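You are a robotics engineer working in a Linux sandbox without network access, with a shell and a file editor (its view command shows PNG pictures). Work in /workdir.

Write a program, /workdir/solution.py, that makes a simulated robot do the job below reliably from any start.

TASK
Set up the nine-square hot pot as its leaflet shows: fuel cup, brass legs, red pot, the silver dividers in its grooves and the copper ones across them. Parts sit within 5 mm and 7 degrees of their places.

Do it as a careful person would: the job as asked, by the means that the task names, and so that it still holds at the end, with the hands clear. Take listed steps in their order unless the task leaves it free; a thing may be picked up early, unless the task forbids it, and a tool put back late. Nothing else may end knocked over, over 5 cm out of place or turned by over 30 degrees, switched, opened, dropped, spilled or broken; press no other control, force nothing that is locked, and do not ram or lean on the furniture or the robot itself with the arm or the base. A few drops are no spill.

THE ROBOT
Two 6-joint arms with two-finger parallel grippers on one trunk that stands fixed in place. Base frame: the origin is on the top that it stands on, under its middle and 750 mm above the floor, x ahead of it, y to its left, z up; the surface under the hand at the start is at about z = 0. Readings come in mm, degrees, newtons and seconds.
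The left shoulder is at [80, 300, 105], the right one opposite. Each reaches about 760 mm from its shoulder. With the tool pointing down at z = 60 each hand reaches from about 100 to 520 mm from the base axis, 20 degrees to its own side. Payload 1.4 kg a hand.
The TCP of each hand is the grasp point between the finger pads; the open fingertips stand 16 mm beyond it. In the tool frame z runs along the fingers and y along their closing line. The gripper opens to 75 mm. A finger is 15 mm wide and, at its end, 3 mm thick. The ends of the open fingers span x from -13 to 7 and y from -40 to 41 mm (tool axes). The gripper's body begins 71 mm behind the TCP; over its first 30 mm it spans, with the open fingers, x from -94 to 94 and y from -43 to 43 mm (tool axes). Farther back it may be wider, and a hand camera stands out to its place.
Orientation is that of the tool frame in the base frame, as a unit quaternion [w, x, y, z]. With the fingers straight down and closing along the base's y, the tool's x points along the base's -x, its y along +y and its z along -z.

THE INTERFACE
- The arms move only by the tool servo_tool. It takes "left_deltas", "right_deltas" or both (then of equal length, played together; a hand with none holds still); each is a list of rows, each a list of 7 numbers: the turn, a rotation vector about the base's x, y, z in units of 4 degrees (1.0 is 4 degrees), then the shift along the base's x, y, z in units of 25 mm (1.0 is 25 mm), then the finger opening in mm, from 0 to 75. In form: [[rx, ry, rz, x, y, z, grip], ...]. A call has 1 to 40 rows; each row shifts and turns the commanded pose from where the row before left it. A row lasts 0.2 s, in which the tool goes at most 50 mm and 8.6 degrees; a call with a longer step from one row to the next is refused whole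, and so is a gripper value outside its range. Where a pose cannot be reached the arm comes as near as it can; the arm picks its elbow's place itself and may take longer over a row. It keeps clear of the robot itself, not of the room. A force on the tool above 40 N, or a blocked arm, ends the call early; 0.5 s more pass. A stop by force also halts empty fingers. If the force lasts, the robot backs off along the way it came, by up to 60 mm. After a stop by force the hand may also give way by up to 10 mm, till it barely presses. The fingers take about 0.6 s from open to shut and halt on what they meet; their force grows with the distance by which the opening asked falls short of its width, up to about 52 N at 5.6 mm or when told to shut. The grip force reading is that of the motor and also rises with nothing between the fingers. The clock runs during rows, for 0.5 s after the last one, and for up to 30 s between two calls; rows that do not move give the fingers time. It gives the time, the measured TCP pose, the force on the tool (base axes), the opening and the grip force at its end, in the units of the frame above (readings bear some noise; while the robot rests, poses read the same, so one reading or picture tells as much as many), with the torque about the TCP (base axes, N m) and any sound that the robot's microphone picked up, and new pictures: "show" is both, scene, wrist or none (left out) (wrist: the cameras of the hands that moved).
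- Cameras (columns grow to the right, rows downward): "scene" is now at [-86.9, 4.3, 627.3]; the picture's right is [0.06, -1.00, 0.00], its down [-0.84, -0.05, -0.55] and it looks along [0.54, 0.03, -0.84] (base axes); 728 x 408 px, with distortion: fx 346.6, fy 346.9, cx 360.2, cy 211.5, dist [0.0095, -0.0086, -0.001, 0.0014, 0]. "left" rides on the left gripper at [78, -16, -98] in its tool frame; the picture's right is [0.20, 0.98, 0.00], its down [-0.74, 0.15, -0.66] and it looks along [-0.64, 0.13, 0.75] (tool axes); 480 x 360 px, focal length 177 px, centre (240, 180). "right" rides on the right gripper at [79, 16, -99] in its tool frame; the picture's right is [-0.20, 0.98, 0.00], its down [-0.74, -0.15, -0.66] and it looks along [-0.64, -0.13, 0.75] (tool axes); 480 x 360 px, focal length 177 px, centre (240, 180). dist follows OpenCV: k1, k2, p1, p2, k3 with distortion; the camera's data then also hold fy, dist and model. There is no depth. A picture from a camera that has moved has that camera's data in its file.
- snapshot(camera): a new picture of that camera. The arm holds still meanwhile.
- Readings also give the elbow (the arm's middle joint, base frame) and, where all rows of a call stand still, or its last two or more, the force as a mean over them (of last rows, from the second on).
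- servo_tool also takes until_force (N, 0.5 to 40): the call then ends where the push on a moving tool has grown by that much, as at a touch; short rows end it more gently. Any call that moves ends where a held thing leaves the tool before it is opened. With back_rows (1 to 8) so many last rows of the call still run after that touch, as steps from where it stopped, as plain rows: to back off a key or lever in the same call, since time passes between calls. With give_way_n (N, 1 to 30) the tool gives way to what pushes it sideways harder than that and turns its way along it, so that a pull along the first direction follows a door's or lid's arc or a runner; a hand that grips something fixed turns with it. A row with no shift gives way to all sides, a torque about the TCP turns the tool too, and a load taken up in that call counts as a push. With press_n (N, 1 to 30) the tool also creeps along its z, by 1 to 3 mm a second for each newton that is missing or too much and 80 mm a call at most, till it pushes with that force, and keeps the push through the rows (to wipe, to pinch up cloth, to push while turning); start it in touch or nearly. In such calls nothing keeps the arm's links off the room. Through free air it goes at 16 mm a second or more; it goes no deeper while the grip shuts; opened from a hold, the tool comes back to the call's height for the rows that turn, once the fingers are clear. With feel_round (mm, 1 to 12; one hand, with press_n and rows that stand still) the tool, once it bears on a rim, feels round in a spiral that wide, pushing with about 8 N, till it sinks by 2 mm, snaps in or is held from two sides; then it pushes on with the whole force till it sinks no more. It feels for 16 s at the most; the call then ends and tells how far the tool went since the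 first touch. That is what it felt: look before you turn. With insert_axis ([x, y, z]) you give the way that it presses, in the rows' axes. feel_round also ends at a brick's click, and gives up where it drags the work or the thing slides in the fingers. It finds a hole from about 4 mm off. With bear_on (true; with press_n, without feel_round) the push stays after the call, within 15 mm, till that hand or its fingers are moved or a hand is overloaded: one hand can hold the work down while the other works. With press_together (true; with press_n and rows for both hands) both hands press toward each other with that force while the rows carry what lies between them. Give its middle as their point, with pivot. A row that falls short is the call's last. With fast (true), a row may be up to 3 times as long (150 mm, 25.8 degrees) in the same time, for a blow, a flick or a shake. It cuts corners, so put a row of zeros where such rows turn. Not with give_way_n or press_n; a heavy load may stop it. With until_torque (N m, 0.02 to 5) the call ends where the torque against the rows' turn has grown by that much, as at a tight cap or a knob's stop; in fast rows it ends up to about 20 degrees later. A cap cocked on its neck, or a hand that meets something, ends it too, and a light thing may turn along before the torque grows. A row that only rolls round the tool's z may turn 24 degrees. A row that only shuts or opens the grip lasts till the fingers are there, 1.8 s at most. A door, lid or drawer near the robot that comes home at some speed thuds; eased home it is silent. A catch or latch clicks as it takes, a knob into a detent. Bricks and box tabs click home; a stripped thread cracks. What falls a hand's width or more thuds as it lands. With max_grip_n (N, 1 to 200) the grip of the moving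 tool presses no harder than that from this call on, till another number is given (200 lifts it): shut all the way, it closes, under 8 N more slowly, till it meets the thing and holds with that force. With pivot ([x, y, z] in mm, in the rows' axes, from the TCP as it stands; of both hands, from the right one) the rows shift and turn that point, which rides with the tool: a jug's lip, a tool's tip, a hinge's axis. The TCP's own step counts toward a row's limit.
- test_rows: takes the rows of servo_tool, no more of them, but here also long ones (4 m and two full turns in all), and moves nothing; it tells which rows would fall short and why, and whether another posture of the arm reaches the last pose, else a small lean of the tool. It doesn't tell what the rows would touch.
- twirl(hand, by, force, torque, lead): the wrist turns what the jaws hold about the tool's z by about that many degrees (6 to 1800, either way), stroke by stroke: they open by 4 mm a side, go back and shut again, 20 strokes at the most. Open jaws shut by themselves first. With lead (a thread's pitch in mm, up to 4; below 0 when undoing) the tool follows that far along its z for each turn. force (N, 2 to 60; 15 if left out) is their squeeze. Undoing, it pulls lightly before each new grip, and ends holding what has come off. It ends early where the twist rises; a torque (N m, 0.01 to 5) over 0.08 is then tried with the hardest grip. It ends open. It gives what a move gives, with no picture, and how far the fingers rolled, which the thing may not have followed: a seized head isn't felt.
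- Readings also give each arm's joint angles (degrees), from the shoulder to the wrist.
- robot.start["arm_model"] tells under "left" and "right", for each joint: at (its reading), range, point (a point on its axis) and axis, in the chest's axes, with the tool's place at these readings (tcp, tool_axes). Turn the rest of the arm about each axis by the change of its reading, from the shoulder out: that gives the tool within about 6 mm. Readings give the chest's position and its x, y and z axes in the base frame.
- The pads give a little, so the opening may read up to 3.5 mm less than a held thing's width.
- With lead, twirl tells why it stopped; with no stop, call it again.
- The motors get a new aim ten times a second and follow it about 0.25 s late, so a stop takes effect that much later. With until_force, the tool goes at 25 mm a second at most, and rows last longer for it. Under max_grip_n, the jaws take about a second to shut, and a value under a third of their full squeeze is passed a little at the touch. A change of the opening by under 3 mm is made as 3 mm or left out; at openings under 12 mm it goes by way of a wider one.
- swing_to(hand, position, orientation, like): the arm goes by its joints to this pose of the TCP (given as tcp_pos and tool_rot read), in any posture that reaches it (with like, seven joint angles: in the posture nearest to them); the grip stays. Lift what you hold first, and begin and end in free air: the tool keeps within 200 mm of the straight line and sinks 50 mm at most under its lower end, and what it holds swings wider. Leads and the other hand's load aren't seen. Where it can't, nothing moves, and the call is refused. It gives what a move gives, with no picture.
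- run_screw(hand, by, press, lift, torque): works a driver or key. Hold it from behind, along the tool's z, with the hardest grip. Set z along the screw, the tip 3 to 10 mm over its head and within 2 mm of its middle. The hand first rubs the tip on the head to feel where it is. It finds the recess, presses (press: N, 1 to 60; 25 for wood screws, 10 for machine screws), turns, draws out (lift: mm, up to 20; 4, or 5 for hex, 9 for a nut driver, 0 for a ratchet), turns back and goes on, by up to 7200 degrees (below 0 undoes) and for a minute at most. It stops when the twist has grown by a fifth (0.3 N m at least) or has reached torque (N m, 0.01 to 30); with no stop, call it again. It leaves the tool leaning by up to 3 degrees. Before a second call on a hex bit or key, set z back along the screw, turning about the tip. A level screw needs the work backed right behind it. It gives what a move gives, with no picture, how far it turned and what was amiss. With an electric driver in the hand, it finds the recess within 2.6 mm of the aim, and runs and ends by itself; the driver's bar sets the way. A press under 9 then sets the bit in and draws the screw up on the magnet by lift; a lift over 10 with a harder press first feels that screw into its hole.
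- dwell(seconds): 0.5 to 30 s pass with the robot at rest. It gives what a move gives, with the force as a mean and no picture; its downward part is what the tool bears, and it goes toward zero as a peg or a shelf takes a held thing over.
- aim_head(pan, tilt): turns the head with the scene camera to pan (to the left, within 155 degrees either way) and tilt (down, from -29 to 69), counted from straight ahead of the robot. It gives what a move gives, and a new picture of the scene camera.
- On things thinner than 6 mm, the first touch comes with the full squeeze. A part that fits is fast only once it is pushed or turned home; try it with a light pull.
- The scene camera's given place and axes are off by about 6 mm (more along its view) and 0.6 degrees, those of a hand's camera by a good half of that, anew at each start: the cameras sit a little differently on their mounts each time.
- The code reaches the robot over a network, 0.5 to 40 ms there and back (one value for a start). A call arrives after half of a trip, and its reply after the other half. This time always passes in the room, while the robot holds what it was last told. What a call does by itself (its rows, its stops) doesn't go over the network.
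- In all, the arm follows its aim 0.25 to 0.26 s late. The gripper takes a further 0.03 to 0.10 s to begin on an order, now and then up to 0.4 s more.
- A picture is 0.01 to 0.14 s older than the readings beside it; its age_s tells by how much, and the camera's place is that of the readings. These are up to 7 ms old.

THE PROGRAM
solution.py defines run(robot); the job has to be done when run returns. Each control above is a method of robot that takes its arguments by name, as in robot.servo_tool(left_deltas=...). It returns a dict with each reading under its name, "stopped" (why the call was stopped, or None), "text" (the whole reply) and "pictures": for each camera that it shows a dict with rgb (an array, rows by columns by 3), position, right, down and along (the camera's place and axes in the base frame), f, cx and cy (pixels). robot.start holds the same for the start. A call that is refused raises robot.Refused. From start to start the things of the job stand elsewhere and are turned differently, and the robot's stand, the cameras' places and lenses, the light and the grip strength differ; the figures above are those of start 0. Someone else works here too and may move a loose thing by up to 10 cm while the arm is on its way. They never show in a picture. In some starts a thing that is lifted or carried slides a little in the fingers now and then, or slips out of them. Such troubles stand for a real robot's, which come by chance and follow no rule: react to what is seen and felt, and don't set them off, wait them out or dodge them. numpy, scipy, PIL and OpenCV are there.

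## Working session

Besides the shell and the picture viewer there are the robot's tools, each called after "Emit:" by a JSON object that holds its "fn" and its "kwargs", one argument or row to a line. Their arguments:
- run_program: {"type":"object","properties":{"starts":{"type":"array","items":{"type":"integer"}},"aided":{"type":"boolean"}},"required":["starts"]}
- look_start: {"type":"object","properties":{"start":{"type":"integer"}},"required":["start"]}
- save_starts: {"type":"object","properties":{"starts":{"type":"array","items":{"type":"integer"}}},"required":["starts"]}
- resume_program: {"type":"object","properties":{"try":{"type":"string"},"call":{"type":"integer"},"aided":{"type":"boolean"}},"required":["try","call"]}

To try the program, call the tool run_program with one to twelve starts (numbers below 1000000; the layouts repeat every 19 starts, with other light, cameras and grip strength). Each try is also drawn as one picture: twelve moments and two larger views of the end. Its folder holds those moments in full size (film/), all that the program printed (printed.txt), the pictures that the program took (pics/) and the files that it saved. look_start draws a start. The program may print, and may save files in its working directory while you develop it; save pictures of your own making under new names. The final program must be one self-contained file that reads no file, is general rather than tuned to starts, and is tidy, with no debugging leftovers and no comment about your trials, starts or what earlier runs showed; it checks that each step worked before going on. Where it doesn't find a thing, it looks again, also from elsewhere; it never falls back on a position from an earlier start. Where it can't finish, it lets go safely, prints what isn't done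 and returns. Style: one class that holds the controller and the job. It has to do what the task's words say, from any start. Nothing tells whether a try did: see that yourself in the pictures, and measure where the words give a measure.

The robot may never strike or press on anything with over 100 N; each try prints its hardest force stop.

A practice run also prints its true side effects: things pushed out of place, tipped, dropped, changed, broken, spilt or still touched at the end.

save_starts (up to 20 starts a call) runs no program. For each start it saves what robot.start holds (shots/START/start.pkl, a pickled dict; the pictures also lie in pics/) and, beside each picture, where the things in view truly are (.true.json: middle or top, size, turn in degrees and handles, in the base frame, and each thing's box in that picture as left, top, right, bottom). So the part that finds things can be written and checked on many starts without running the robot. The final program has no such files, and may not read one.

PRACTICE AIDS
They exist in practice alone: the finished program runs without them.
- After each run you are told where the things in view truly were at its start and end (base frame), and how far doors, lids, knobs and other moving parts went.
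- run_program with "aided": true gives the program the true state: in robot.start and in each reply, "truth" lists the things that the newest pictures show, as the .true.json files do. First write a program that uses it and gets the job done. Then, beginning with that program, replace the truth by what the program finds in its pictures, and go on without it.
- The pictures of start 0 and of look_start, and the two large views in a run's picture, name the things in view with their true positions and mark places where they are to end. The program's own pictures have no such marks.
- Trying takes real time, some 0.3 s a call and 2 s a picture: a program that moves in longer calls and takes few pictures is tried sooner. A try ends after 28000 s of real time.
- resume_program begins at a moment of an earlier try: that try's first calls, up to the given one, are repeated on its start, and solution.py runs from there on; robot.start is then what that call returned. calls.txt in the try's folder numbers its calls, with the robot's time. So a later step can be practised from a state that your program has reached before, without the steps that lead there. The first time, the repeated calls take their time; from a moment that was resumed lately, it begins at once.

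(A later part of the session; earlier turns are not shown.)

```bash
cd /workdir; sed -n 1,400p src/p3.py
```

```text
    def clearance(self, hand, path, opening, other_arm=(), load=None, skip=None):
        """The gap between an arm with its load (kind, pose in the hand) and all else, along a path."""
        carried = hand_balls(hand, opening)
        if load:
            points = apply(load[1], SHAPES[load[0]].edges[::2].mean(1))
            carried = np.r_[carried, np.c_[points, np.zeros(len(points))]]
        balls = np.array([self.arm_balls(hand, q, carried) for q in path])
        centres, radii, count = balls[..., :3], balls[..., 3], len(carried)
        x, y, z = centres.transpose(2, 0, 1)
        back, left, right = self.bounds
        gap = np.minimum.reduce([z, (back - x) * 0.9 + z * 0.43,
                                 np.maximum(z - CLUTTER, np.minimum(left - y, y - right))])
        others = np.array([*MAST, *other_arm])
        apart = cdist(centres.reshape(-1, 3), others[:, :3]) - others[:, 3] - 6
        gap = np.minimum(gap, apart.min(1).reshape(gap.shape))
        own = np.linalg.norm(centres[:, :count, None] - centres[:, None, count:count + 4], axis=3)
        gap[:, :count] = np.minimum(gap[:, :count], own.min(2) - radii[0, count])
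        for name in self.things():
            if name not in (skip, self.held[hand]):
                model, points = SHAPES[kind_of(name)], apply(invert(self.where(name)), centres)
                near = np.linalg.norm(points - model.centre, axis=2) - radii < model.radius + 25
                depth = np.tensordot(points[near], model.planes[..., :3], (1, 2)) + model.planes[..., 3]
                gap[near] = np.minimum(gap[near], depth.max(2).min(1))
        return np.delete(gap - radii, count, 1).min(1)

    def load_of(self, hand):
        name = self.held[hand]
        return name and (kind_of(name), self.local(name))

    def nearest(self, hand, T):
        """Joint readings that put the tool at or near T, leaning it if the joint limits demand it."""
        for _ in range(20):
            q = self.motors(hand, T)
            q += max(0, LOW[2] + 2.5 - q[2]) * np.array([0, -0.49, 1, -0.51, 0, 0])
            allowed = np.clip(q, LOW + 2.5, HIGH - 2.5)
            if np.abs(q - allowed).max() < 0.1:
                break
            T = np.c_[self.tool_at(hand, allowed)[:, :3], T[:, 3]]
        return allowed

    def straight(self, hand, A, B):
        twist = difference(A, B)
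        count = math.ceil(max(size(twist)[0] / 10, size(twist)[1] / 3, 1))
        return [self.nearest(hand, displaced(A, twist * t)) for t in np.linspace(0, 1, count + 1)]

    def swing(self, hand, a, b):
        """A path between joint readings that keeps to an even height and keeps the load upright."""
        A, B = self.tool_at(hand, a), self.tool_at(hand, b)
        up = self.local(self.held[hand])[:3, 2] if self.held[hand] else None
        count = math.ceil(max(size(difference(A, B))[0] / 14, np.abs(b - a).max() / 4, 1))
        path = []
        for t in np.linspace(0, 1, count + 1):
            T, blend = self.tool_at(hand, a + t * (b - a)), A + t * (B - A)
            T[2, 3] = blend[2, 3]
            if up is not None:
                T = displaced(T, [0, 0, 0, *np.cross(T[:3, :3] @ up, blend[:3, :3] @ up)])
            path.append(self.nearest(hand, T))
        return path

    def route(self, hand, T, opening):
        """A path to T that passes well over all things: up, across and down."""
        start, best = self.tool_at(hand, joints(hand, self.goal[hand])), (-np.inf, None)
        for height, inward in itertools.product(range(0, 301, 30), (0, 70)):
            if 0 < height < min(start[2, 3], T[2, 3]):
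                continue
            ups = []
            for end in (start, T):
                toward = np.r_[[60, 300 * SIDE[hand]] - end[:2, 3], 0]
                high = raised(end, max(0, height - end[2, 3]))
                ups.append(self.straight(hand, end, high))
                if inward:
                    ups[-1] += self.straight(hand, high, pose(*toward * inward / np.linalg.norm(toward)) @ high)
            path = ups[0] + self.swing(hand, ups[0][-1], ups[1][-1]) + ups[1][::-1]
            gap = self.clearance(hand, path, opening, self.balls_now(OTHER[hand]), self.load_of(hand))
            places = np.array([forward(hand, q)[:3, 3] for q in path])
            near_ends = [gap[i] - 2 + 0.15 * np.linalg.norm(places - places[i], axis=1) for i in (0, -1)]
            slack = (gap - np.minimum(22, np.minimum(*near_ends))).min()
            if slack >= 0:
                return path
            if slack > best[0] and gap.min() > min(4, gap[0] - 1, gap[-1] - 1):
                best = slack, path
        if best[1] is None:
            raise RuntimeError(f'the {hand} arm has no clear way')
        return best[1]

    def strain(self, hand, T, rise):
        """The cost, as to the joint limits, of bringing the tool to T and straight up from there."""
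        spare = room(self.motors(hand, T))
        if spare > 3:
            spare = min(spare, room(self.motors(hand, raised(T, rise))))
        tried = sum(side == hand and np.less(size(difference(T, tool)), 22).all() for side, tool in self.failures)
        return tightness(spare, 3, 14) + 8 * tried

    def crowding(self, hand, T, opening, other_arm=(), skip=None):
        """The cost, as to the things around, of bringing the open hand to T along its fingers."""
        path = [self.nearest(hand, backed(T, distance)) for distance in (0, 15, 40, STAND_OFF)]
        if path[-1][2] < LOW[2] + 8:
            return np.inf
        return tightness(self.clearance(hand, path, opening, other_arm, skip=skip).min(), 2, 10)

    def open_seats(self, kind):
        taken = [seat for name, seat in self.seated.items() if kind_of(name) == kind]
        return [seat for seat in range(len(KINDS[kind].seats)) if seat not in taken]

    def plan_seating(self, hand, kind, seat, grasp):
        """The best way for a hand to fill a seat with a part in that grasp, or None."""
        if grasp.seating == np.inf:
            return None
        spec, options = KINDS[kind], []
        for turn in spec.turns:
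            place = spec.seats[seat] @ pose(yaw=turn)
            T = self.where(spec.base) @ place @ grasp.pose
            options.append(Record(hand=hand, name=self.held[hand], spec=spec, seat=seat, place=place, tool=T,
                                  cost=grasp.seating + self.turn_costs.get((kind, turn), 0)
                                  + self.strain(hand, T, spec.hover)))
        return cheapest(options, lambda plan: self.crowding(hand, plan.tool, grasp.opening,
                                                            skip=self.held[OTHER[hand]]))

    def weigh_turns(self):
        """The copper dividers leave the least choice of grasps, so the pot is turned to suit them."""
        hand = 'left' if self.where('rack')[1, 3] > self.where('plate')[1, 3] else 'right'
        pot, copper = KINDS['pot'], KINDS['copper']
        central = [grasp for grasp in copper.grasps if abs(grasp.pose[0, 3]) < 5 and grasp.seating < 2]
        for turn in pot.turns:
            base = self.where('plate') @ pot.seats[0] @ pose(yaw=turn)
            self.turn_costs['pot', turn] = sum(
                min(20, *(grasp.seating + self.strain(hand, base @ seat @ grasp.pose, copper.hover)
                          for grasp in central)) for seat in copper.seats)

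    def seating_costs(self, kind, seat):
        """For each hand, what it costs to fill a seat from each grasp."""
        return {hand: np.array([plan.cost if plan else np.inf for plan in (
            self.plan_seating(hand, kind, seat, grasp) for grasp in KINDS[kind].grasps)]) for hand in SIDE}

    def with_hand_over(self, kind, costs):
        """The same costs, if the part may change hands once more on its way."""
        grasps, result = KINDS[kind].grasps, dict(costs)
        for hand in SIDE:
            onward = costs[OTHER[hand]] + [grasp.cost for grasp in grasps]
            useful = np.flatnonzero(onward < np.inf)
            useful = self.random.permutation(useful)[:160]
            if len(useful):
                gaps = gaps_between(hand, grasps, [grasps[i] for i in useful])
                passed = HAND_OVER_COST + (tightness(gaps, 5, 22) + onward[useful]).min(1)
                result[hand] = np.minimum(costs[hand], passed)
        return result

    def present_grasp(self, hand):
        return Record(**{**vars(self.grasp[hand]), 'pose': invert(self.local(self.held[hand]))})

    def plan_pick(self, names, costs):
        """The best hand, part and grasp for picking up one of some like parts, or None."""
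        spec = KINDS[kind_of(names[0])]
        options = [Record(hand=hand, name=name, grasp=grasp, tool=self.where(name) @ grasp.pose,
                          cost=grasp.cost + cost)
                   for name in names for hand in SIDE for grasp, cost in zip(spec.grasps, costs[hand]) if cost < np.inf]

        def effort(plan):
            cost = self.strain(plan.hand, plan.tool, spec.sunk + 25) if plan.tool[2, 2] < -0.2 else np.inf
            return cost if cost == np.inf else cost + self.crowding(plan.hand, plan.tool, plan.grasp.opening)

        return cheapest(options, effort)

    def plan_hand_over(self, giver, costs):
        """The best grasp and meeting place for the other hand to take the held part, or None."""
        taker, name = OTHER[giver], self.held[giver]
        grasps = KINDS[kind_of(name)].grasps
        gaps = gaps_between(giver, [self.present_grasp(giver)], grasps)[0]
        options = [Record(hand=taker, name=name, grasp=grasp, tool=None, cost=grasp.cost + cost)
                   for grasp, cost in zip(grasps, costs[taker] + tightness(gaps, 2, 22))]

        def effort(plan):
            plan.meeting = self.plan_meeting(name, {giver: self.present_grasp(giver), taker: plan.grasp})
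            return plan.meeting.cost if plan.meeting else np.inf

        return cheapest(sorted(options, key=lambda plan: plan.cost)[:12], effort)

    def plan_meeting(self, name, grasps):
        """A pose for a part at which both hands reach it in their grasps, or None."""
        left, right = grasps['left'].pose, grasps['right'].pose
        across = backed(left, 100)[:3, 3] - backed(right, 100)[:3, 3]
        ahead = np.cross(across, -left[:3, 2] - right[:3, 2]) + 1e-6
        axes = [axis / np.linalg.norm(axis) for axis in (ahead, across, np.cross(ahead, across))]
        back = invert(from_axes((left + right)[:3, 3] / 2, axes))
        options = []
        for values in self.random.uniform((180, -170, 110, -35, -100, -30), (420, 170, 300, 35, 40, 30), (500, 6)):
            place = pose(*values) @ back
            if kind_of(name) == 'pot':
                place = pose(*place[:3, 3], yaw=math.degrees(math.atan2(place[1, 0], place[0, 0])))
            spare = min(room(joints(hand, backed(place @ grasps[hand].pose, distance)))
                        for hand in SIDE for distance in (0, STAND_OFF))
            options.append(Record(place=place, cost=tightness(spare, 7, 22) + (1 - place[2, 2]) / 2))

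        def effort(meeting):
            q = {hand: self.motors(hand, meeting.place @ grasps[hand].pose) for hand in SIDE}
            arms = [self.arm_balls(hand, q[hand], hand_balls(hand, grasps[hand].opening)) for hand in SIDE]
            around = min(self.clearance(hand, [q[hand]], 50, load=(kind_of(name), invert(grasps[hand].pose)),
                                        skip=name)[0] for hand in SIDE)
            upper, whole = [arm[GRIPPER_BALLS:] for arm in arms], arms[::-1]
            apart = min((cdist(a[:, :3], b[:, :3]) - a[:, 3:] - b[:, 3]).min() for a, b in zip(upper, whole))
            return tightness(around, 15, 35) + tightness(apart, 8, 25)

        return cheapest(options, effort)

    def plan_taking(self, kind, seat):
        """The next grasp on the way to filling a seat: a pick, or a hand-over if a part is held."""
        direct, giver = self.seating_costs(kind, seat), self.holder()
        waiting = [name for name in self.things() if kind_of(name) == kind and name not in self.seated]
        for names in filter(None, ([name for name in waiting if name in self.loose], waiting)):
            costs, enough = direct, min(map(np.min, direct.values())) + HAND_OVER_COST + 2
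            for _ in range(4):
                plan = self.plan_hand_over(giver, costs) if giver else self.plan_pick(names, costs)
                if plan and (giver or plan.cost < enough):
                    return plan
                costs, enough = self.with_hand_over(kind, costs), np.inf
        raise RuntimeError(f'no hand can bring the {kind} to its place')

    def holder(self):
        return next((hand for hand in SIDE if self.held[hand]), None)

    def hardest_seat(self, kind):
        """The open seat to fill first, since the other parts would only make it harder."""
        seats = self.open_seats(kind)
        if len(seats) == 1:
            return seats[0]
        return max(seats, key=lambda seat: min(map(np.min, self.seating_costs(kind, seat).values())))

    # ---- moving

    def play(self, hand, poses, rest=2, **options):
        """Sends the tool through poses, given as they are read, and lets it come to rest."""
        twists = [difference(a, b) for a, b in zip([self.goal[hand]] + poses, poses)] + [np.zeros(6)] * rest
        rows = [[*np.r_[np.degrees(t[3:]) / 4, t[:3] / 25].tolist(), float(self.opening[hand])] for t in twists]
        before = self.read_pose(hand)
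        for first in range(0, len(rows), 40):
            self.reading = self.robot.servo_tool(**{f'{hand}_deltas': rows[first:first + 40]}, **options)
            stop = self.reading['stopped'] or 'out of reach' in self.reading['text'] and 'out of reach'
            if stop:
                break
        self.forget_play(hand, *size(difference(before, self.read_pose(hand))))
        self.goal[hand] = poses[-1] if poses else self.goal[hand]
        self.command[hand] = functools.reduce(displaced, twists, self.command[hand])
        short, askew = size(difference(self.read_pose(hand), self.goal[hand]))
        if stop or short > 25 or askew > 8:
            self.goal[hand] = self.command[hand] = self.read_pose(hand)
            raise RuntimeError(f'the {hand} arm stopped short: {stop or "held back"}')
        if any(map(self.emptied, SIDE)):
            raise RuntimeError('a part has slipped out')

    def emptied(self, hand):
        return self.held[hand] is not None and self.read_width(hand) < 0.5 * self.grasp[hand].width

    def forget_play(self, hand, distance, angle):
        """The further an arm has moved, the less is known of the play in its joints."""
        kept, slot = math.exp(-distance / 120 - angle / 40) * 0.9, self.frames[hand].slot
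        self.state[slot] *= kept
        self.covariance[slot] *= kept
        self.covariance[:, slot] *= kept
        self.loosen(hand, ARM_PLAY * math.sqrt(1 - kept ** 2))
        self.loosen(f'{hand} joints', np.full(6, math.radians(0.04) * math.sqrt(distance / 300)))

    def follow(self, hand, path, pace):
        """Runs along joint readings, easing in and out, at the most pace mm in a row."""
        poses = [self.goal[hand]] + [forward(hand, q) for q in path]
        path = np.array([joints(hand, poses[0])] + path)
        steps = [size(difference(a, b)) for a, b in zip(poses, poses[1:])]
        effort = np.cumsum([0] + [max(mm / pace, angle / min(8, pace / 4), 1e-6) for mm, angle in steps])
        t = np.linspace(0, 1, math.ceil(1.5 * effort[-1]) + 1)[1:]
        timed = np.transpose([np.interp(effort[-1] * t * t * (3 - 2 * t), effort, q) for q in path.T])
        self.play(hand, [forward(hand, q) for q in timed])

    def move(self, hand, T, pace=15):
        self.follow(hand, self.straight(hand, self.tool_at(hand, joints(hand, self.goal[hand])), T), pace)

    def travel(self, hand, T):
        if not self.laden(hand):
            self.goal[hand] = self.command[hand]
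        path = self.route(hand, T, self.read_width(hand) if self.held[hand] else self.opening[hand])
        self.follow(hand, path, 28 if self.held[hand] else 44)

    def laden(self, hand):
        return self.held[hand] is not None and KINDS[kind_of(self.held[hand])].heavy

    def trim(self, hand, tolerance=0.6):
        """Makes up for the distance by which the soft arm has come to rest off its goal."""
        goal = self.goal[hand]
        for _ in range(3):
            error = difference(self.read_pose(hand), goal)
            near = np.linalg.norm(error[:3] * [1, 1, 0.5]) < tolerance and size(error)[1] < 0.7 * tolerance
            if near or size(difference(self.read_pose(hand), self.command[hand]))[1] > 2.8 + 3 * self.laden(hand):
                return
            self.goal[hand] = displaced(goal, -0.8 * error)
            self.play(hand, [goal])

    def unload(self, hand):
        """Lets the seat take a part's weight, so that the arm doesn't spring when the fingers open."""
        T = self.where(hand)
        self.attach(f'{hand} sag', f'{hand} joints', pose(), np.zeros(6))
        self.goal[hand] = self.command[hand]
        self.move(hand, T, 4)

    def grip(self, hand, opening, **options):
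        self.opening[hand] = opening
        self.play(hand, [], rest=5, **options)

    def park(self, *hands):
        for hand in hands:
            if np.abs(self.read_joints(hand) - PARKED).max() > 8:
                self.travel(hand, self.tool_at(hand, PARKED))

    # ---- finding things

    def gaze(self, hand, point, roll=0, lean=0, tilt=28):
        """Points a hand's camera at a place from a safe height, and takes a picture."""
        azimuth = math.degrees(math.atan2(point[1] - 300 * SIDE[hand], point[0] - 60))
        self.park(OTHER[hand])
        for share, distance in itertools.product((1, 0.7, 0.4, 0), (150, 185, 220)):
            T = (pose(*point, yaw=azimuth, pitch=(28 - tilt) * share - 28, roll=lean * share)
                 @ pose(z=distance, yaw=roll * share) @ DOWN)
            q = self.nearest(hand, T)
            if size(difference(T, self.tool_at(hand, q)))[1] < 12 and self.clearance(hand, [q], 75)[0] > 30:
                break
        self.travel(hand, T)
        return self.snapshot(hand)

    def views_of_table(self):
        """Pictures from more and more places: the head's first, then the hands'."""
        self.park(*SIDE)
        yield self.snapshot('scene')
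        for pan in (20, -20, 0):
            yield self.aim_head(pan, HEAD_TILT)
        for hand, x, y in itertools.product(SIDE, (250, 420), (50, 280)):
            if not self.held[hand]:
                yield self.gaze(hand, (x, y * SIDE[hand], 70))

    def find(self, names):
        views = self.views_of_table()
        while names:
            view = next(views, None)
            if view is None:
                raise RuntimeError(f'the {names[0]} is nowhere to be seen')
            names = [name for name in names if not self.search(view, name)]

    def check_mount(self, hand):
        """Finds how a hand's camera sits on its mount from where it sees the fingers."""
        good = 0
        for opening in (75, 36, 55, 20, 66, 45):
            self.grip(hand, opening)
            before = self.memory()
            result = self.fit(self.snapshot(hand), hand, 4, gripper_shape(hand, self.read_width(hand)).edges)
            if result.share < 0.75 or result.surprise > 4:
                self.recall(before)
            good += result.share >= 0.75 and result.surprise <= 4
            if good == 2:
                return

    def survey(self):
        """Finds the things, and learns each arm's errors by looking at them from several sides."""
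        self.bounds = 560, 1000, -1000
        for hand in SIDE:
            self.move(hand, raised(self.where(hand), 55), 25)
        for hand in SIDE:
            self.park(hand)
            self.check_mount(hand)
        self.aim_head(0, HEAD_TILT)
        self.stock_rack()
        self.find(list(LOOKS))
        self.fence()
        for hand, own in (('right', 'rack'), ('left', 'pot')):
            for name, roll, lean in (('plate', 0, 0), ('plate', 70, 12), ('plate', -70, -12), (own, 0, 0)):
                view = self.gaze(hand, self.where(name)[:3, 3] + [0, 0, 25 if name == 'plate' else 55], roll, lean)
                if self.see(view, name):
                    for other in LOOKS:
                        if other != name:
                            self.see(view, other)

    def fence(self, old=(0, 0, 0)):
        """Beyond the job's things the table isn't known to be free: behind, to the left and right."""
        points = np.concatenate([apply(self.where(name), SHAPES[kind_of(name)].edges[:, 0])
                                 for name in self.things() if name not in self.held.values()])
        bounds = points[:, 0].max() + 12, points[:, 1].max() + 45, points[:, 1].min() - 45
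        self.bounds = max(bounds[0], old[0]), max(bounds[1], old[1]), min(bounds[2], old[2])

    def locate(self, view, name):
        """Measures a thing anew, as far as it is in sight; tells if it is about where it was."""
        return not self.in_sight(view, name) or self.see(view, name) or self.see(view, name, name, NUDGED)

    def lose(self, name):
        """Notes that a part is no longer where it was."""
        self.lost[name] = self.where(name)
        self.seated.pop(name, None)
        self.loose.discard(name)
        self.attach(name, None, NOWHERE, STANDING)

    def seat_under(self, name):
        """The seat that a part is found to sit in, with the exact place there; or None."""
        spec = KINDS[kind_of(name)]
        for (seat, place), turn in itertools.product(enumerate(spec.seats), spec.turns):
            place = place @ pose(yaw=turn)
            error = difference(self.where(spec.base) @ place, self.where(name))
```

```bash
cd /workdir; sed -n 400,800p src/p3.py
```

```text
            error = difference(self.where(spec.base) @ place, self.where(name))
            if size(error)[0] < 4.5 and np.degrees(np.abs(error[3:])).max() < 5.5:
                return seat, place
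        return None

    def verify(self, view, name):
        """Measures a seated part with an open mind, and notes it as lost if it isn't in its seat."""
        if self.in_sight(view, name):
            before = self.memory()
            good = self.see(view, name, name, UNSETTLED, reach=4) and self.seat_under(name)
            self.recall(before)
            if not good:
                self.lose(name)

    def inspect(self):
        """Looks at what has been built, for parts that have left their seats."""
        base = 'pot' if 'pot' in self.seated else 'plate'
        top = self.where(base)[:3, 3] + [0, 0, 60]
        view = self.gaze('left' if top[1] > 0 else 'right', top, 20)
        if self.locate(view, base):
            for name in list(self.seated):
                if base in (name, KINDS[kind_of(name)].base):
                    self.verify(view, name)

    def review(self):
        """With the arms out of the way, checks where the things are, and finds those that have moved."""
        self.park(*SIDE)
        view = self.snapshot('scene')
        moved = [name for name in LOOKS if self.frames[name].parent is None and name not in self.lost
                 and not self.locate(view, name)]
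        for name in KINDS.keys() & moved:
            self.lose(name)
        if moved or self.lost:
            for name in list(self.lost):
                if not self.stands_free(view, name):
                    self.hunt(name)
                del self.lost[name]
            self.find([name for name in moved if name not in KINDS])
            self.fence(self.bounds)
            self.weigh_turns()
            self.park(*SIDE)
            view = self.snapshot('scene')
        self.backdrop = Record(image=view.image, places={name: self.where(name) for name in self.things()})

    # ---- finding a part that has fallen

    def stands_free(self, view, name):
        """Whether a lost cup or pot is found upright on the bare table."""
        heights, before = self.relief(), self.memory()
        if name in LOOKS and self.search(view, name):
            if not sample(heights, cells(apply(self.where(name), KINDS[name].wrapping[0]))).any():
                return True
        self.recall(before)
        return False

    def clue(self, view, name):
        """What a picture tells of a lost part: how its edges and its pixels speak for or against it."""
        kind, camera = kind_of(name), self.where(f'{view.camera} camera')
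        back, lines = invert(camera), edge_maps(view, thin=True)
        telling = np.zeros_like(lines[0])
        if kind in TINTS:
            telling += np.clip(P['pos'] * metal_map(view.rgb, kind), -P['neg'], 1)

        def blank(image, points):
            if apply(back, points)[:, 2].min() > 20:
                cv2.fillConvexPoly(image, cv2.convexHull(project(view, apply(back, points)).round().astype('i4')), 0)

        known, free, still = np.zeros_like(lines), np.ones_like(telling), 0
        for other in self.things():
            T = self.where(other)
            if kind_of(other) == kind:
                blank(telling, apply(T, SHAPES[kind].edges[:, 0]))
            ends = project(view, apply(back @ T, self.visible(view, other, self.things())[0]))
            for (a, b), direction in zip(ends.round().astype(int).tolist(), directions(ends)):
                for near in (direction - 1, direction, direction - 7):
                    cv2.line(known[near], a, b, 1, 2)
        for hand in SIDE:
            if hand == view.camera:
                for finger in gripper_shape(hand, self.read_width(hand)).solids[1:]:
                    blank(free, apply(self.where(hand), finger))
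            else:
                for ball in self.balls_now(hand):
                    blank(free, ball[:3] + circle(1.2 * ball[3] + 8, 0, 12) @ back[:3, :3])
        if view.camera == 'scene' and self.backdrop:
            change = np.linalg.norm(cv2.GaussianBlur(view.image - self.backdrop.image, (0, 0), 0.8), axis=2)
            change = np.clip(change / (2.5 * view.floor) - 1, -1, 1)
            blank(change, apply(self.backdrop.places[name], SHAPES[kind].edges[:, 0]))
            telling += change
            still = np.clip(-cv2.dilate(change, np.ones((5, 5))), 0, 1)
        lines *= (1 - (1 - P['known']) * known) * (1 - still)
        usual = blurred(lines, 10) * P['local']
        edges = {blur: (np.minimum(2.5 * blur * (blurred(lines, blur) - usual), 0.8) - P['tau'] / blur - P['still'] * still) * free
                 for blur in (1, 2, 4)}
        return Record(view=view, camera=camera, edges=edges, telling=telling * free,
                      skyline=skyline(self.relief(), camera[:3, 3]))

    def relief(self):
        """A map of the height of the known things over the table."""
        heights = np.zeros((700, 400), 'f4')
        solids = [apply(self.where(name), points) for name in self.things() if name not in self.held.values()
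                  for points in SHAPES[kind_of(name)].solids]
        for points in sorted(solids, key=lambda points: points[:, 2].max()):
            outline = cv2.convexHull(cells(points).round().astype('i4'))
            cv2.fillConvexPoly(heights, outline, max(0, points[:, 2].max()))
        return heights

    def resting_poses(self, name, heights, count=60000):
        """Random poses in which a lost part lies on the table or on the things near where it was."""
        spec, random = KINDS[kind_of(name)], self.random
        centre = spec.shape.centre
        poses = np.array([pose(roll=roll) for roll in (0, 90, 90, 180, 270, 270)])[random.integers(6, size=count)]
        poses = jostled(poses, centre, 0, random.uniform(-np.pi, np.pi, (count, 1)) * [0, 0, 1])
        shifts = random.normal(size=(count, 3)) * random.choice([50, 130], (count, 1))
        tilts = random.normal(size=(count, 3)) * random.choice([0, 0, 0.15, 0.3, 0.6], (count, 1)) * [1, 1, 0]
        poses = jostled(poses, centre, apply(self.lost[name], centre) - centre + shifts, tilts)
        points = apply_each(poses, spec.wrapping[0])
        depths = np.sort(sample(heights, cells(points)) - points[..., 2])
        rise = depths[np.arange(count), random.choice([-1, -15], count)]
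        poses[:, 2, 3] += np.maximum(rise, -points[..., 2].min(1))
        return poses

    def snug_poses(self, name):
        """The poses in which a lost part would be where it was, in a seat, or in a slot of the rack."""
        spec = KINDS[kind_of(name)]
        poses = [self.lost[name]] + ([self.backdrop.places[name]] if self.backdrop else [])
        poses += [self.where(spec.base) @ seat @ pose(yaw=turn) for seat in spec.seats for turn in spec.turns]
        return np.array(poses + [self.where('rack') @ pose(x, y, 8) for x in range(-60, 61, 10)
                                 for y in sorted({y for _, y in RACKED.values()})])

    def best_guess(self, name, clues, refuted):
        """The pose at which a lost part rests on something and best explains the pictures."""
        spec, heights, random = KINDS[kind_of(name)], self.relief(), self.random
        model, low, high = spec.shape, cv2.erode(heights, np.ones((5, 5))), cv2.dilate(heights, np.ones((7, 7)))
        twins = [apply(self.where(other), model.centre) for other in self.things() if kind_of(other) == kind_of(name)]

        def merit(poses, blur):
            points, centres = apply_each(poses, thinned(model.edges, 50)[:, 0]), apply_each(poses, model.centre[None])[:, 0]
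            sunk = (sample(low, cells(points)) - points[..., 2]).max(1)
            afloat = np.maximum(points[..., 2] - sample(high, cells(points)) - 1.5, 0)
            inward = np.maximum((centres[:, None] - points) @ circle(1, 0, 8).T - 2, 0)
            unsteady = (inward + 2 * afloat[..., None]).min(1).max(1)
            score = resemblance(clues, kind_of(name), poses, blur)
            score -= P['far'] * np.maximum(np.linalg.norm((centres - self.lost[name][:3, 3])[:, :2], axis=1) - 70, 0)
            score -= 0.1 * (cdist(centres, np.reshape(refuted, (-1, 3))) < 40).sum(1)
            score -= (cdist(centres, twins) < 8).any(1)
            return score - (P['sunk'] * np.clip(sunk - 1, 0, 20) + P['topple'] * np.minimum(unsteady, 30)) / blur ** 0.5

        def merits(poses, blur):
            return np.concatenate([merit(chunk, blur) for chunk in np.array_split(poses, len(poses) // 500 + 1)])

        poses, snug = self.resting_poses(name, low), self.snug_poses(name)
        for keep, blur, step in ((600, 4, 9), (400, 4, 6), (300, 2, 5), (200, 2, 4), (120, 2, 3), (80, 2, 2),
                                 (60, 1, 2), (40, 1, 1.5), (25, 1, 1), (15, 1, 0.7), (8, 1, 0.5)):
            poses = np.r_[poses, snug]
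            poses = poses[np.argsort(-merits(poses, blur))[:keep]]
            for _ in range(3):
                tries = np.repeat(poses, 24, 0)
                for axis in range(3):
                    tries[axis + 1::24] = jostled(poses, model.centre, 0, np.pi * poses[:, :3, axis])
                steps = step * random.normal(size=(2, len(tries), 3)) * (random.random((2, len(tries), 3)) < 0.55)
                steps[:, ::24] = 0
                tries = jostled(tries, model.centre, steps[0], steps[1] * 1.5 / model.radius)
                poses = tries[merits(tries, blur).reshape(-1, 24).argmax(1) + 24 * np.arange(len(poses))]
        return poses[merits(poses, 1).argmax()]

    def hunt(self, name):
        """Looks for a lost part from more and more sides, until two pictures agree on where it is."""
        centre, refuted, sightings = SHAPES[kind_of(name)].centre, [], []
        self.park(*SIDE)
        clues = [self.clue(self.snapshot('scene'), name)]
        T = self.best_guess(name, clues, refuted)
        for *aim, turn in ((0, 0, -15, 0), (75, 25, 10, 0), (-75, -25, 10, 0), (0, 0, 28, 1), (40, -25, -5, 0),
                           (-40, 25, -5, 0), (60, 15, 15, 1), (-60, -15, 15, 1)):
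            point = np.clip(apply(T, centre), (150, -560, 30), (540, 560, 200))
            hand = 'left' if (point[1] > 0) != (turn and abs(point[1]) < 120) else 'right'
            view = self.gaze(OTHER[hand] if self.held[hand] else hand, point, *aim)
            for other in self.things():
                self.see(view, other, other, JOLTED * (self.frames[other].parent == 'rack'), reach=5)
            clues.append(self.clue(view, name))
            T = self.best_guess(name, clues, refuted)
            self.attach(name, None, T, np.zeros(6))
            if self.see(view, name, name, UNSETTLED / 2, pose(*centre), reach=2):
                sightings.append(apply(self.where(name), centre))
                if len(clues) > 3 and (cdist(sightings[-1:], sightings) < 8).sum() > 1:
                    break
            else:
                refuted.append(apply(T, centre))
            self.attach(name, None, NOWHERE, STANDING)
        else:
            raise RuntimeError(f'the {name} is nowhere to be seen')
        found = self.seat_under(name)
        if found and found[0] in self.open_seats(kind_of(name)):
            self.note_seated(name, *found)
        else:
            self.loose.add(name)

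    # ---- the steps of the job

    def see_held(self, view, hand):
        """Measures how the part lies in the hand, where it may have slid."""
        name, grasp = self.held[hand], self.present_grasp(hand)
        if self.in_sight(view, name) and not any(
                self.see(view, name, name, grasp.slide * [scale, 0, scale, 0, scale, 0], grasp.pose,
                         reach=10 * scale + 4, least=least)
                for least in (0.8, GOOD_FIT) for scale in (1, 3, 2)):
            raise RuntimeError(f'the {name} is not seen in the hand')

    def take(self, plan):
        """Takes a part, from where it stands or lies or from the other hand."""
        hand, name, grasp, spec = plan.hand, plan.name, plan.grasp, KINDS[kind_of(plan.name)]
        giver, racked = self.holder(), self.frames[name].parent == 'rack'
        self.park(hand if giver else OTHER[hand])
        if giver:
            self.travel(giver, plan.meeting.place @ invert(self.local(name)))
            self.see_held(self.snapshot(giver), giver)
        self.opening[hand] = grasp.opening
        self.travel(hand, backed(self.where(name) @ grasp.pose, STAND_OFF))
        for distance in (40, 0):
            view = self.snapshot(hand)
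            if racked and not self.locate(view, 'rack'):
                raise RuntimeError('the rack is not where it was')
            if not self.locate(view, name):
                if not giver:
                    self.lose(name)
                raise RuntimeError(f'the {name} is not where it was')
            self.move(hand, backed(self.where(name) @ grasp.pose, distance))
            self.trim(hand, 0.8)
        if grasp.press:
            self.move(hand, backed(self.where(name) @ grasp.pose, -grasp.press), 3)
        self.grip(hand, 0, max_grip_n=spec.squeeze)
        if abs(self.read_width(hand) - grasp.width) > 2 + grasp.width / 20:
            self.grip(hand, grasp.opening)
            self.move(hand, backed(self.where(hand), STAND_OFF))
            if not giver:
                self.lose(name)
            raise RuntimeError(f'the {name} is not between the fingers')
        self.loose.discard(name)
        self.held[hand], self.grasp[hand] = name, grasp
        G = backed(grasp.pose, 1 - grasp.press if grasp.press else 0)
        self.attach(name, hand, invert(G), np.zeros(6))
        self.loosen(name, grasp.slide, G)
        self.loosen(f'{hand} sag', LOAD_SAG * spec.heavy)
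        if giver:
            self.release(giver)
            self.park(giver)
        else:
            self.move(hand, raised(self.where(hand), spec.sunk + 20), 8)
            self.trim(hand, 3)
        if racked:
            self.loosen('rack', spread(1, 1, 0, 0, 0, 0.4))
        self.see_held(self.snapshot(hand), hand)

    def release(self, hand):
        self.held[hand] = None
        self.grip(hand, self.grasp[hand].opening)
        self.move(hand, backed(self.where(hand), STAND_OFF))

    def tool_for(self, plan, height):
        """The tool's pose at which the held part stands at a height over its seat."""
        return raised(self.where(plan.spec.base) @ plan.place, height) @ invert(self.local(plan.name))

    def line_up(self, plan):
        hand, spec = plan.hand, plan.spec
        for count in range(4):
            view = self.snapshot(hand)
            self.see_held(view, hand)
            if not self.locate(view, spec.base):
                raise RuntimeError(f'the {spec.base} is not where it was')
            off, askew = size(difference(self.where(hand), self.tool_for(plan, spec.hover)) * [1, 1, .3, 1, 1, 1])
            if count and off < 1.2 and askew < 0.8:
                return
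            self.move(hand, self.tool_for(plan, spec.hover))
            self.trim(hand)

    def lower(self, plan):
        """Lowers the held part into its seat, a little at a time; tells if it got all the way."""
        hand, spec = plan.hand, plan.spec
        self.move(hand, self.tool_for(plan, spec.entry + 4), 6)
        self.trim(hand)
        free = self.read_push(hand)
        for height in np.linspace(spec.entry - 4, -4, math.ceil(spec.entry / 8) + 1):
            self.move(hand, self.tool_for(plan, height), 3)
            left = self.where(hand)[2, 3] - self.tool_for(plan, 0)[2, 3]
            if left - height > 2.5 and self.read_push(hand) - free > 6:
                return left < 3
        return True

    def place(self, plan):
        hand, name, spec = plan.hand, plan.name, plan.spec
        self.travel(hand, self.tool_for(plan, spec.hover + 12))
        exact = plan.place
        for x, y in ((0, 0), (0, 0), (1.5, 1.2), (-1.5, -1.2), (1.5, -1.2), (-1.5, 1.2)):
            plan.place = exact @ pose(x, y)
            self.line_up(plan)
            if self.lower(plan):
                break
            self.move(hand, self.tool_for(plan, spec.hover), 8)
        else:
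            raise RuntimeError(f'the {name} does not go in')
        if spec.heavy:
            self.unload(hand)
        else:
            self.move(hand, self.tool_for(plan, 0), 3)
        self.note_seated(name, plan.seat, exact)
        self.release(hand)
        view = self.snapshot(hand)
        self.locate(view, spec.base)
        self.verify(view, name)
        if name in self.lost:
            raise RuntimeError(f'the {name} is not seen in its seat')
        self.see(view, name)

    def note_seated(self, name, seat, place):
        spec = KINDS[kind_of(name)]
        self.seated[name] = seat
        self.attach(name, spec.base, place, spec.play)

    def fill(self, kind):
        """Brings one part of a kind to its seat."""
        seat = self.hardest_seat(kind)
        while seat in self.open_seats(kind):
            hand = self.holder()
            seating = hand and self.plan_seating(hand, kind, seat, self.present_grasp(hand))
            self.plan = seating or self.plan_taking(kind, seat)
            (self.place if seating else self.take)(self.plan)
            self.plan = None

    def recover(self):
        """After trouble: waits till all is at rest, notes what has been lost, and gets the hands clear."""
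        self.reading = self.robot.dwell(seconds=3)
        for hand in filter(self.emptied, SIDE):
            self.lose(self.held[hand])
            self.held[hand] = self.plan = None
            self.attach(f'{hand} sag', f'{hand} joints', pose(), np.zeros(6))
            self.goal[hand] = self.command[hand]
        if self.plan and self.plan.tool is not None:
            self.failures.append((self.plan.hand, self.plan.tool))
        for name in [] if self.lost else list(self.loose):
            self.lose(name)
        self.plan = None
        for hand in SIDE:
            q, width = self.read_joints(hand), self.read_width(hand)
            if self.clearance(hand, [q], width, self.balls_now(OTHER[hand]), self.load_of(hand))[0] < 8:
                T = self.where(hand)
                self.move(hand, raised(T, 40) if self.held[hand] else backed(T, 40), 8)

    def set_down(self, hand):
        """Lets go of the held part on a free spot of the table."""
        name = self.held[hand]
        points = apply(self.where(name), SHAPES[kind_of(name)].edges[:, 0])
        lowered = pose(*-points.mean(0)[:2], -points[:, 2].min()) @ self.where(hand)
        spots = [Record(tool=pose(*spot) @ lowered) for spot in lattice(range(160, 521, 30), range(-420, 421, 30))]
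        for spot in spots:
            spot.cost = self.strain(hand, spot.tool, 30)
        spot = cheapest(spots, lambda spot: tightness(self.clearance(
            hand, [self.motors(hand, raised(spot.tool, 9))], 30, load=self.load_of(hand))[0], 5, 9))
        if spot:
            self.travel(hand, raised(spot.tool, 30))
            self.move(hand, spot.tool, 4)
            self.attach(name, None, self.where(name), UNSETTLED)
            self.release(hand)

    def advance(self):
        """Does the next step of the job; tells if there is none left."""
        self.review()
        kinds = [kind for kind in KINDS if self.open_seats(kind)]
        if kinds:
            self.fill(kind_of(self.held[self.holder()]) if self.holder() else kinds[0])
            return False
        self.inspect()
        self.park(*SIDE)
        return not self.lost

    def attempt(self, step):
        """Runs a step; gives its result, or None if it ran into trouble."""
        try:
            return step() or False
        except (RuntimeError, np.linalg.LinAlgError, self.robot.Refused) as trouble:
            print(f'Trouble: {trouble}.')
            return None

    def run(self):
        troubles = 0
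        self.survey()
        self.weigh_turns()
        while troubles < MOST_TROUBLES:
            done = self.attempt(self.advance)
            if done:
                print('The hot pot is set up.')
                return
            if done is None:
                troubles += 1
                self.attempt(self.recover)
        if self.holder():
            self.attempt(lambda: self.set_down(self.holder()))
        self.attempt(lambda: self.park(*SIDE))
        print('Not in place:', ', '.join(name for name in ('cup', 'pot', *RACKED) if name not in self.seated))


def run(robot):
    HotPot(robot).run()
```

```bash
cd /workdir; cp -r src bak/src_v3; cat dev/ed.py; cat dev/mk.py; cat dev/devlog.py; cat dev/x_drop.py; cat dev/simall.sh; ls runs
```

```text
class F:
    def __init__(s,p): s.p='/workdir/src/'+p;s.t=open(s.p).read()
    def rep(s,x,y,n=1):
        assert s.t.count(x)==n,(s.t.count(x),x);s.t=s.t.replace(x,y);return s
    def cut(s,a,b,y):
        i=s.t.index(a);j=s.t.index(b,i+1) if b else len(s.t);s.t=s.t[:i]+y+s.t[j:];return s
    def __enter__(s): return s
    def __exit__(s,e,*a):
        if e is None: open(s.p,'w').write(s.t)
import sys
t=''.join(open(f'/workdir/src/p{i}.py').read() for i in (1,2,3))
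if 'dev' in sys.argv:
    t+="\nTRACED='survey inspect find take place line_up lower recover review hunt lose release set_down'.split()\n"+open('/workdir/dev/devlog.py').read()
    for a in sys.argv[2:]: t+='\n'+open(a).read()
open('/workdir/solution.py','w').write(t)
compile(t,'solution.py','exec');print(len(t.splitlines()),'lines')


# ---- development logging
import pickle, traceback, time, builtins
TRACE = []


def EXTRA(J):
    pass



def trace(*a):
    TRACE.append(' '.join(map(str, a)))
    if '!!' in TRACE[-1] or 'STOPPED' in TRACE[-1] or 'Traceback' in TRACE[-1]:
        builtins.print(TRACE[-1])


class Proxy:
    def __init__(s, robot):
        s.r, s.n, s.start, s.Refused, s.calls, s.last = robot, 0, robot.start, robot.Refused, [], None

    def __getattr__(s, name):
        def call(**k):
            s.n += 1
            d = getattr(s.r, name)(**k)
            e = {a: b for a, b in d.items() if a != 'pictures'}
            e['pictures'] = {c: {a: b for a, b in p.items() if a != 'rgb'} for c, p in (d.get('pictures') or {}).items()}
            s.calls.append((s.n, name, k, e))
            s.last = e
            if d.get('stopped'):
                trace(f'   #{s.n} STOPPED {d["stopped"]}')
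            return d
        return call


class Dev(HotPot):
    def __init__(s, robot):
        s.log = []
        super().__init__(robot)

    def snapshot(s, camera):
        v = super().snapshot(camera)
        s.log.append(dict(kind='snap', pic=v.n, camera=camera, before=s.dump(), truth=v.truth))
        return v

    def dump(s):
        return dict(memory=tuple(s.memory()), reading={a: b for a, b in s.reading.items() if a != 'pictures'}, held=dict(s.held),
                    opening=dict(s.opening), seated=dict(s.seated), lost=dict(s.lost), loose=set(s.loose), failures=list(s.failures), grasp=dict(s.grasp), command=dict(s.command), turn_costs=dict(s.turn_costs), goal=dict(s.goal), bounds=s.bounds, n=s.robot.n)

    def make_view(s, camera, picture):
        v = super().make_view(camera, picture)
        v.n = s.robot.n
        v.truth = (s.robot.last or {}).get('truth')
        return v

    def fit(s, view, name, *a, **k):
        before = s.dump()
        A = s.where(name)
        r = super().fit(view, name, *a, **k)
        s.log.append(dict(kind='fit', pic=view.n, camera=view.camera, name=name, a=a, k=k, before=before, after=s.dump(), r=vars(r), truth=view.truth))
        d = difference(A, s.where(name))
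        trace(f'     #{view.n} {view.camera[0]} {name:9s} ' + ' '.join(f'{a} {b:.2f}' for a, b in vars(r).items() if np.ndim(b) == 0)
              + f' moved {np.round(d[:3], 1)} {np.round(np.degrees(d[3:]), 1)}')
        return r


def traced(name):
    def method(s, *a, **k):
        def short(x):
            if isinstance(x, Record):
                return f'<{getattr(x, "name", "")} {getattr(x, "hand", "")}>'
            if isinstance(x, np.ndarray):
                return str(np.round(x[:3, 3])) if x.shape == (4, 4) else ''
            return str(x)[:40]
        trace(f'#{s.robot.n} t={s.reading["t"]:.0f} {name}', *map(short, a))
        s.log.append(dict(kind=name, before=s.dump(), a=[x for x in a if not hasattr(x, 'rgb') and not callable(x)]))
        try:
            return getattr(HotPot, name)(s, *a, **k)
        except RuntimeError as e:
            trace(f'#{s.robot.n} ! {name}: {e}')
            raise
    return method


for _name in TRACED:
    if hasattr(HotPot, _name):
        setattr(Dev, _name, traced(_name))


def run(robot):
    np.set_printoptions(precision=1, suppress=True, linewidth=170)
    P = Proxy(robot)
    J = Dev(P)
    try:
        J.run()
        EXTRA(J)
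    except Exception:
        trace(traceback.format_exc())
    finally:
        for e in J.log:
            if 'a' in e and e['kind'] != 'fit':
                e['a'] = [{k: v for k, v in vars(x).items() if k != 'spec'} if isinstance(x, Record) else x for x in e['a']]
        pickle.dump(dict(log=J.log, calls=P.calls, end=J.dump()), open('log.pkl', 'wb'))
        open('trace.txt', 'w').write('\n'.join(TRACE))
        print('cpu', time.process_time(), 'calls', P.n, 't', J.reading['t'])


def report(s, name):
    T = s.where(name)
    c = apply(T, SHAPES[kind_of(name)].centre)
    key = dict(cup='cup', leg='leg', pot='hot pot', silver='silver', copper='copper')[kind_of(name)]
    seen = [t for call in s.robot.calls[-6:] for t in call[3].get('truth') or [] if key in t['name']]
    t = min(seen, key=lambda t: np.linalg.norm(t['centre'] - c)) if seen else {}
    return f"{name} at {c.round()} tilt {math.degrees(math.acos(np.clip(T[2, 2], -1, 1))):.0f} true {t.get('centre')} tilt {t.get('tilt')} {'seated' if name in s.seated else ''}"


_hunt = Dev.hunt
def hunt(s, name):
    t = time.process_time()
    _hunt(s, name)
    trace('!! found', report(s, name), f'cpu {time.process_time() - t:.0f}')
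Dev.hunt = hunt
_guess = Dev.best_guess
def best_guess(s, name, clues, refuted):
    before = s.dump()
    T = _guess(s, name, clues, refuted)
    s.log.append(dict(kind='guess', name=name, before=before, T=T, refuted=list(refuted), clues=[(c.view.n, c.camera) for c in clues], backdrop=s.backdrop and (s.backdrop_n, s.backdrop.places)))
    trace('     guess', apply(T, SHAPES[kind_of(name)].centre).round(), T[2, :3].round(2).tolist())
    return T
Dev.best_guess = best_guess
_review = Dev.review
def review(s):
    _review(s)
    s.backdrop_n = max(c[0] for c in s.robot.calls if 'scene' in c[3]['pictures'])
Dev.review = review
DROP = dict(cup=.25, leg=.35, pot=.1, silver=.5, copper=.5)
_travel = Dev.travel
def travel(s, hand, T):
    if not hasattr(s, 'dropped'):
        s.dropped = set(); s.rnd = np.random.default_rng(int(abs(s.robot.start['left_tcp_pos'][0] * 10 + s.robot.start['right_tcp_pos'][1] * 1000)))
    name = s.held[hand]
    if name and name not in s.dropped:
        s.dropped.add(name)
        if s.rnd.random() < DROP[kind_of(name)]:
            path = s.route(hand, T, s.read_width(hand))
            s.follow(hand, path[:max(2, int(len(path) * s.rnd.uniform(.1, .95)))], 28)
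            trace('!! DROP', name, s.where(name)[:3, 3].round())
            s.opening[hand] = s.grasp[hand].width + 8
            s.play(hand, [displaced(s.goal[hand], np.r_[s.rnd.normal(size=2) * 4 * k, 0, 0, 0, 0]) for k in (1, 2)], rest=3)
            s.grip(hand, 0)
    _travel(s, hand, T)
Dev.travel = travel
cd /workdir/dev; (python sim.py 0 1 2 3 4 5 6 7 8 9 > /tmp/o1 2>&1 &  python sim.py 10 11 12 13 14 15 16 17 18 > /tmp/o2 2>&1; wait); cat /tmp/o1 /tmp/o2
002_start1
003_start0
004_start17
005_start17
006_start2
007_start13
007_start14
007_start15
007_start7
007_start9
008_start0
008_start1
009_start1
010_start10
010_start11
010_start12
010_start15
010_start16
010_start17
010_start18
010_start3
010_start4
010_start5
010_start6
010_start8
011_start0
011_start3
011_start5
011_start8
```

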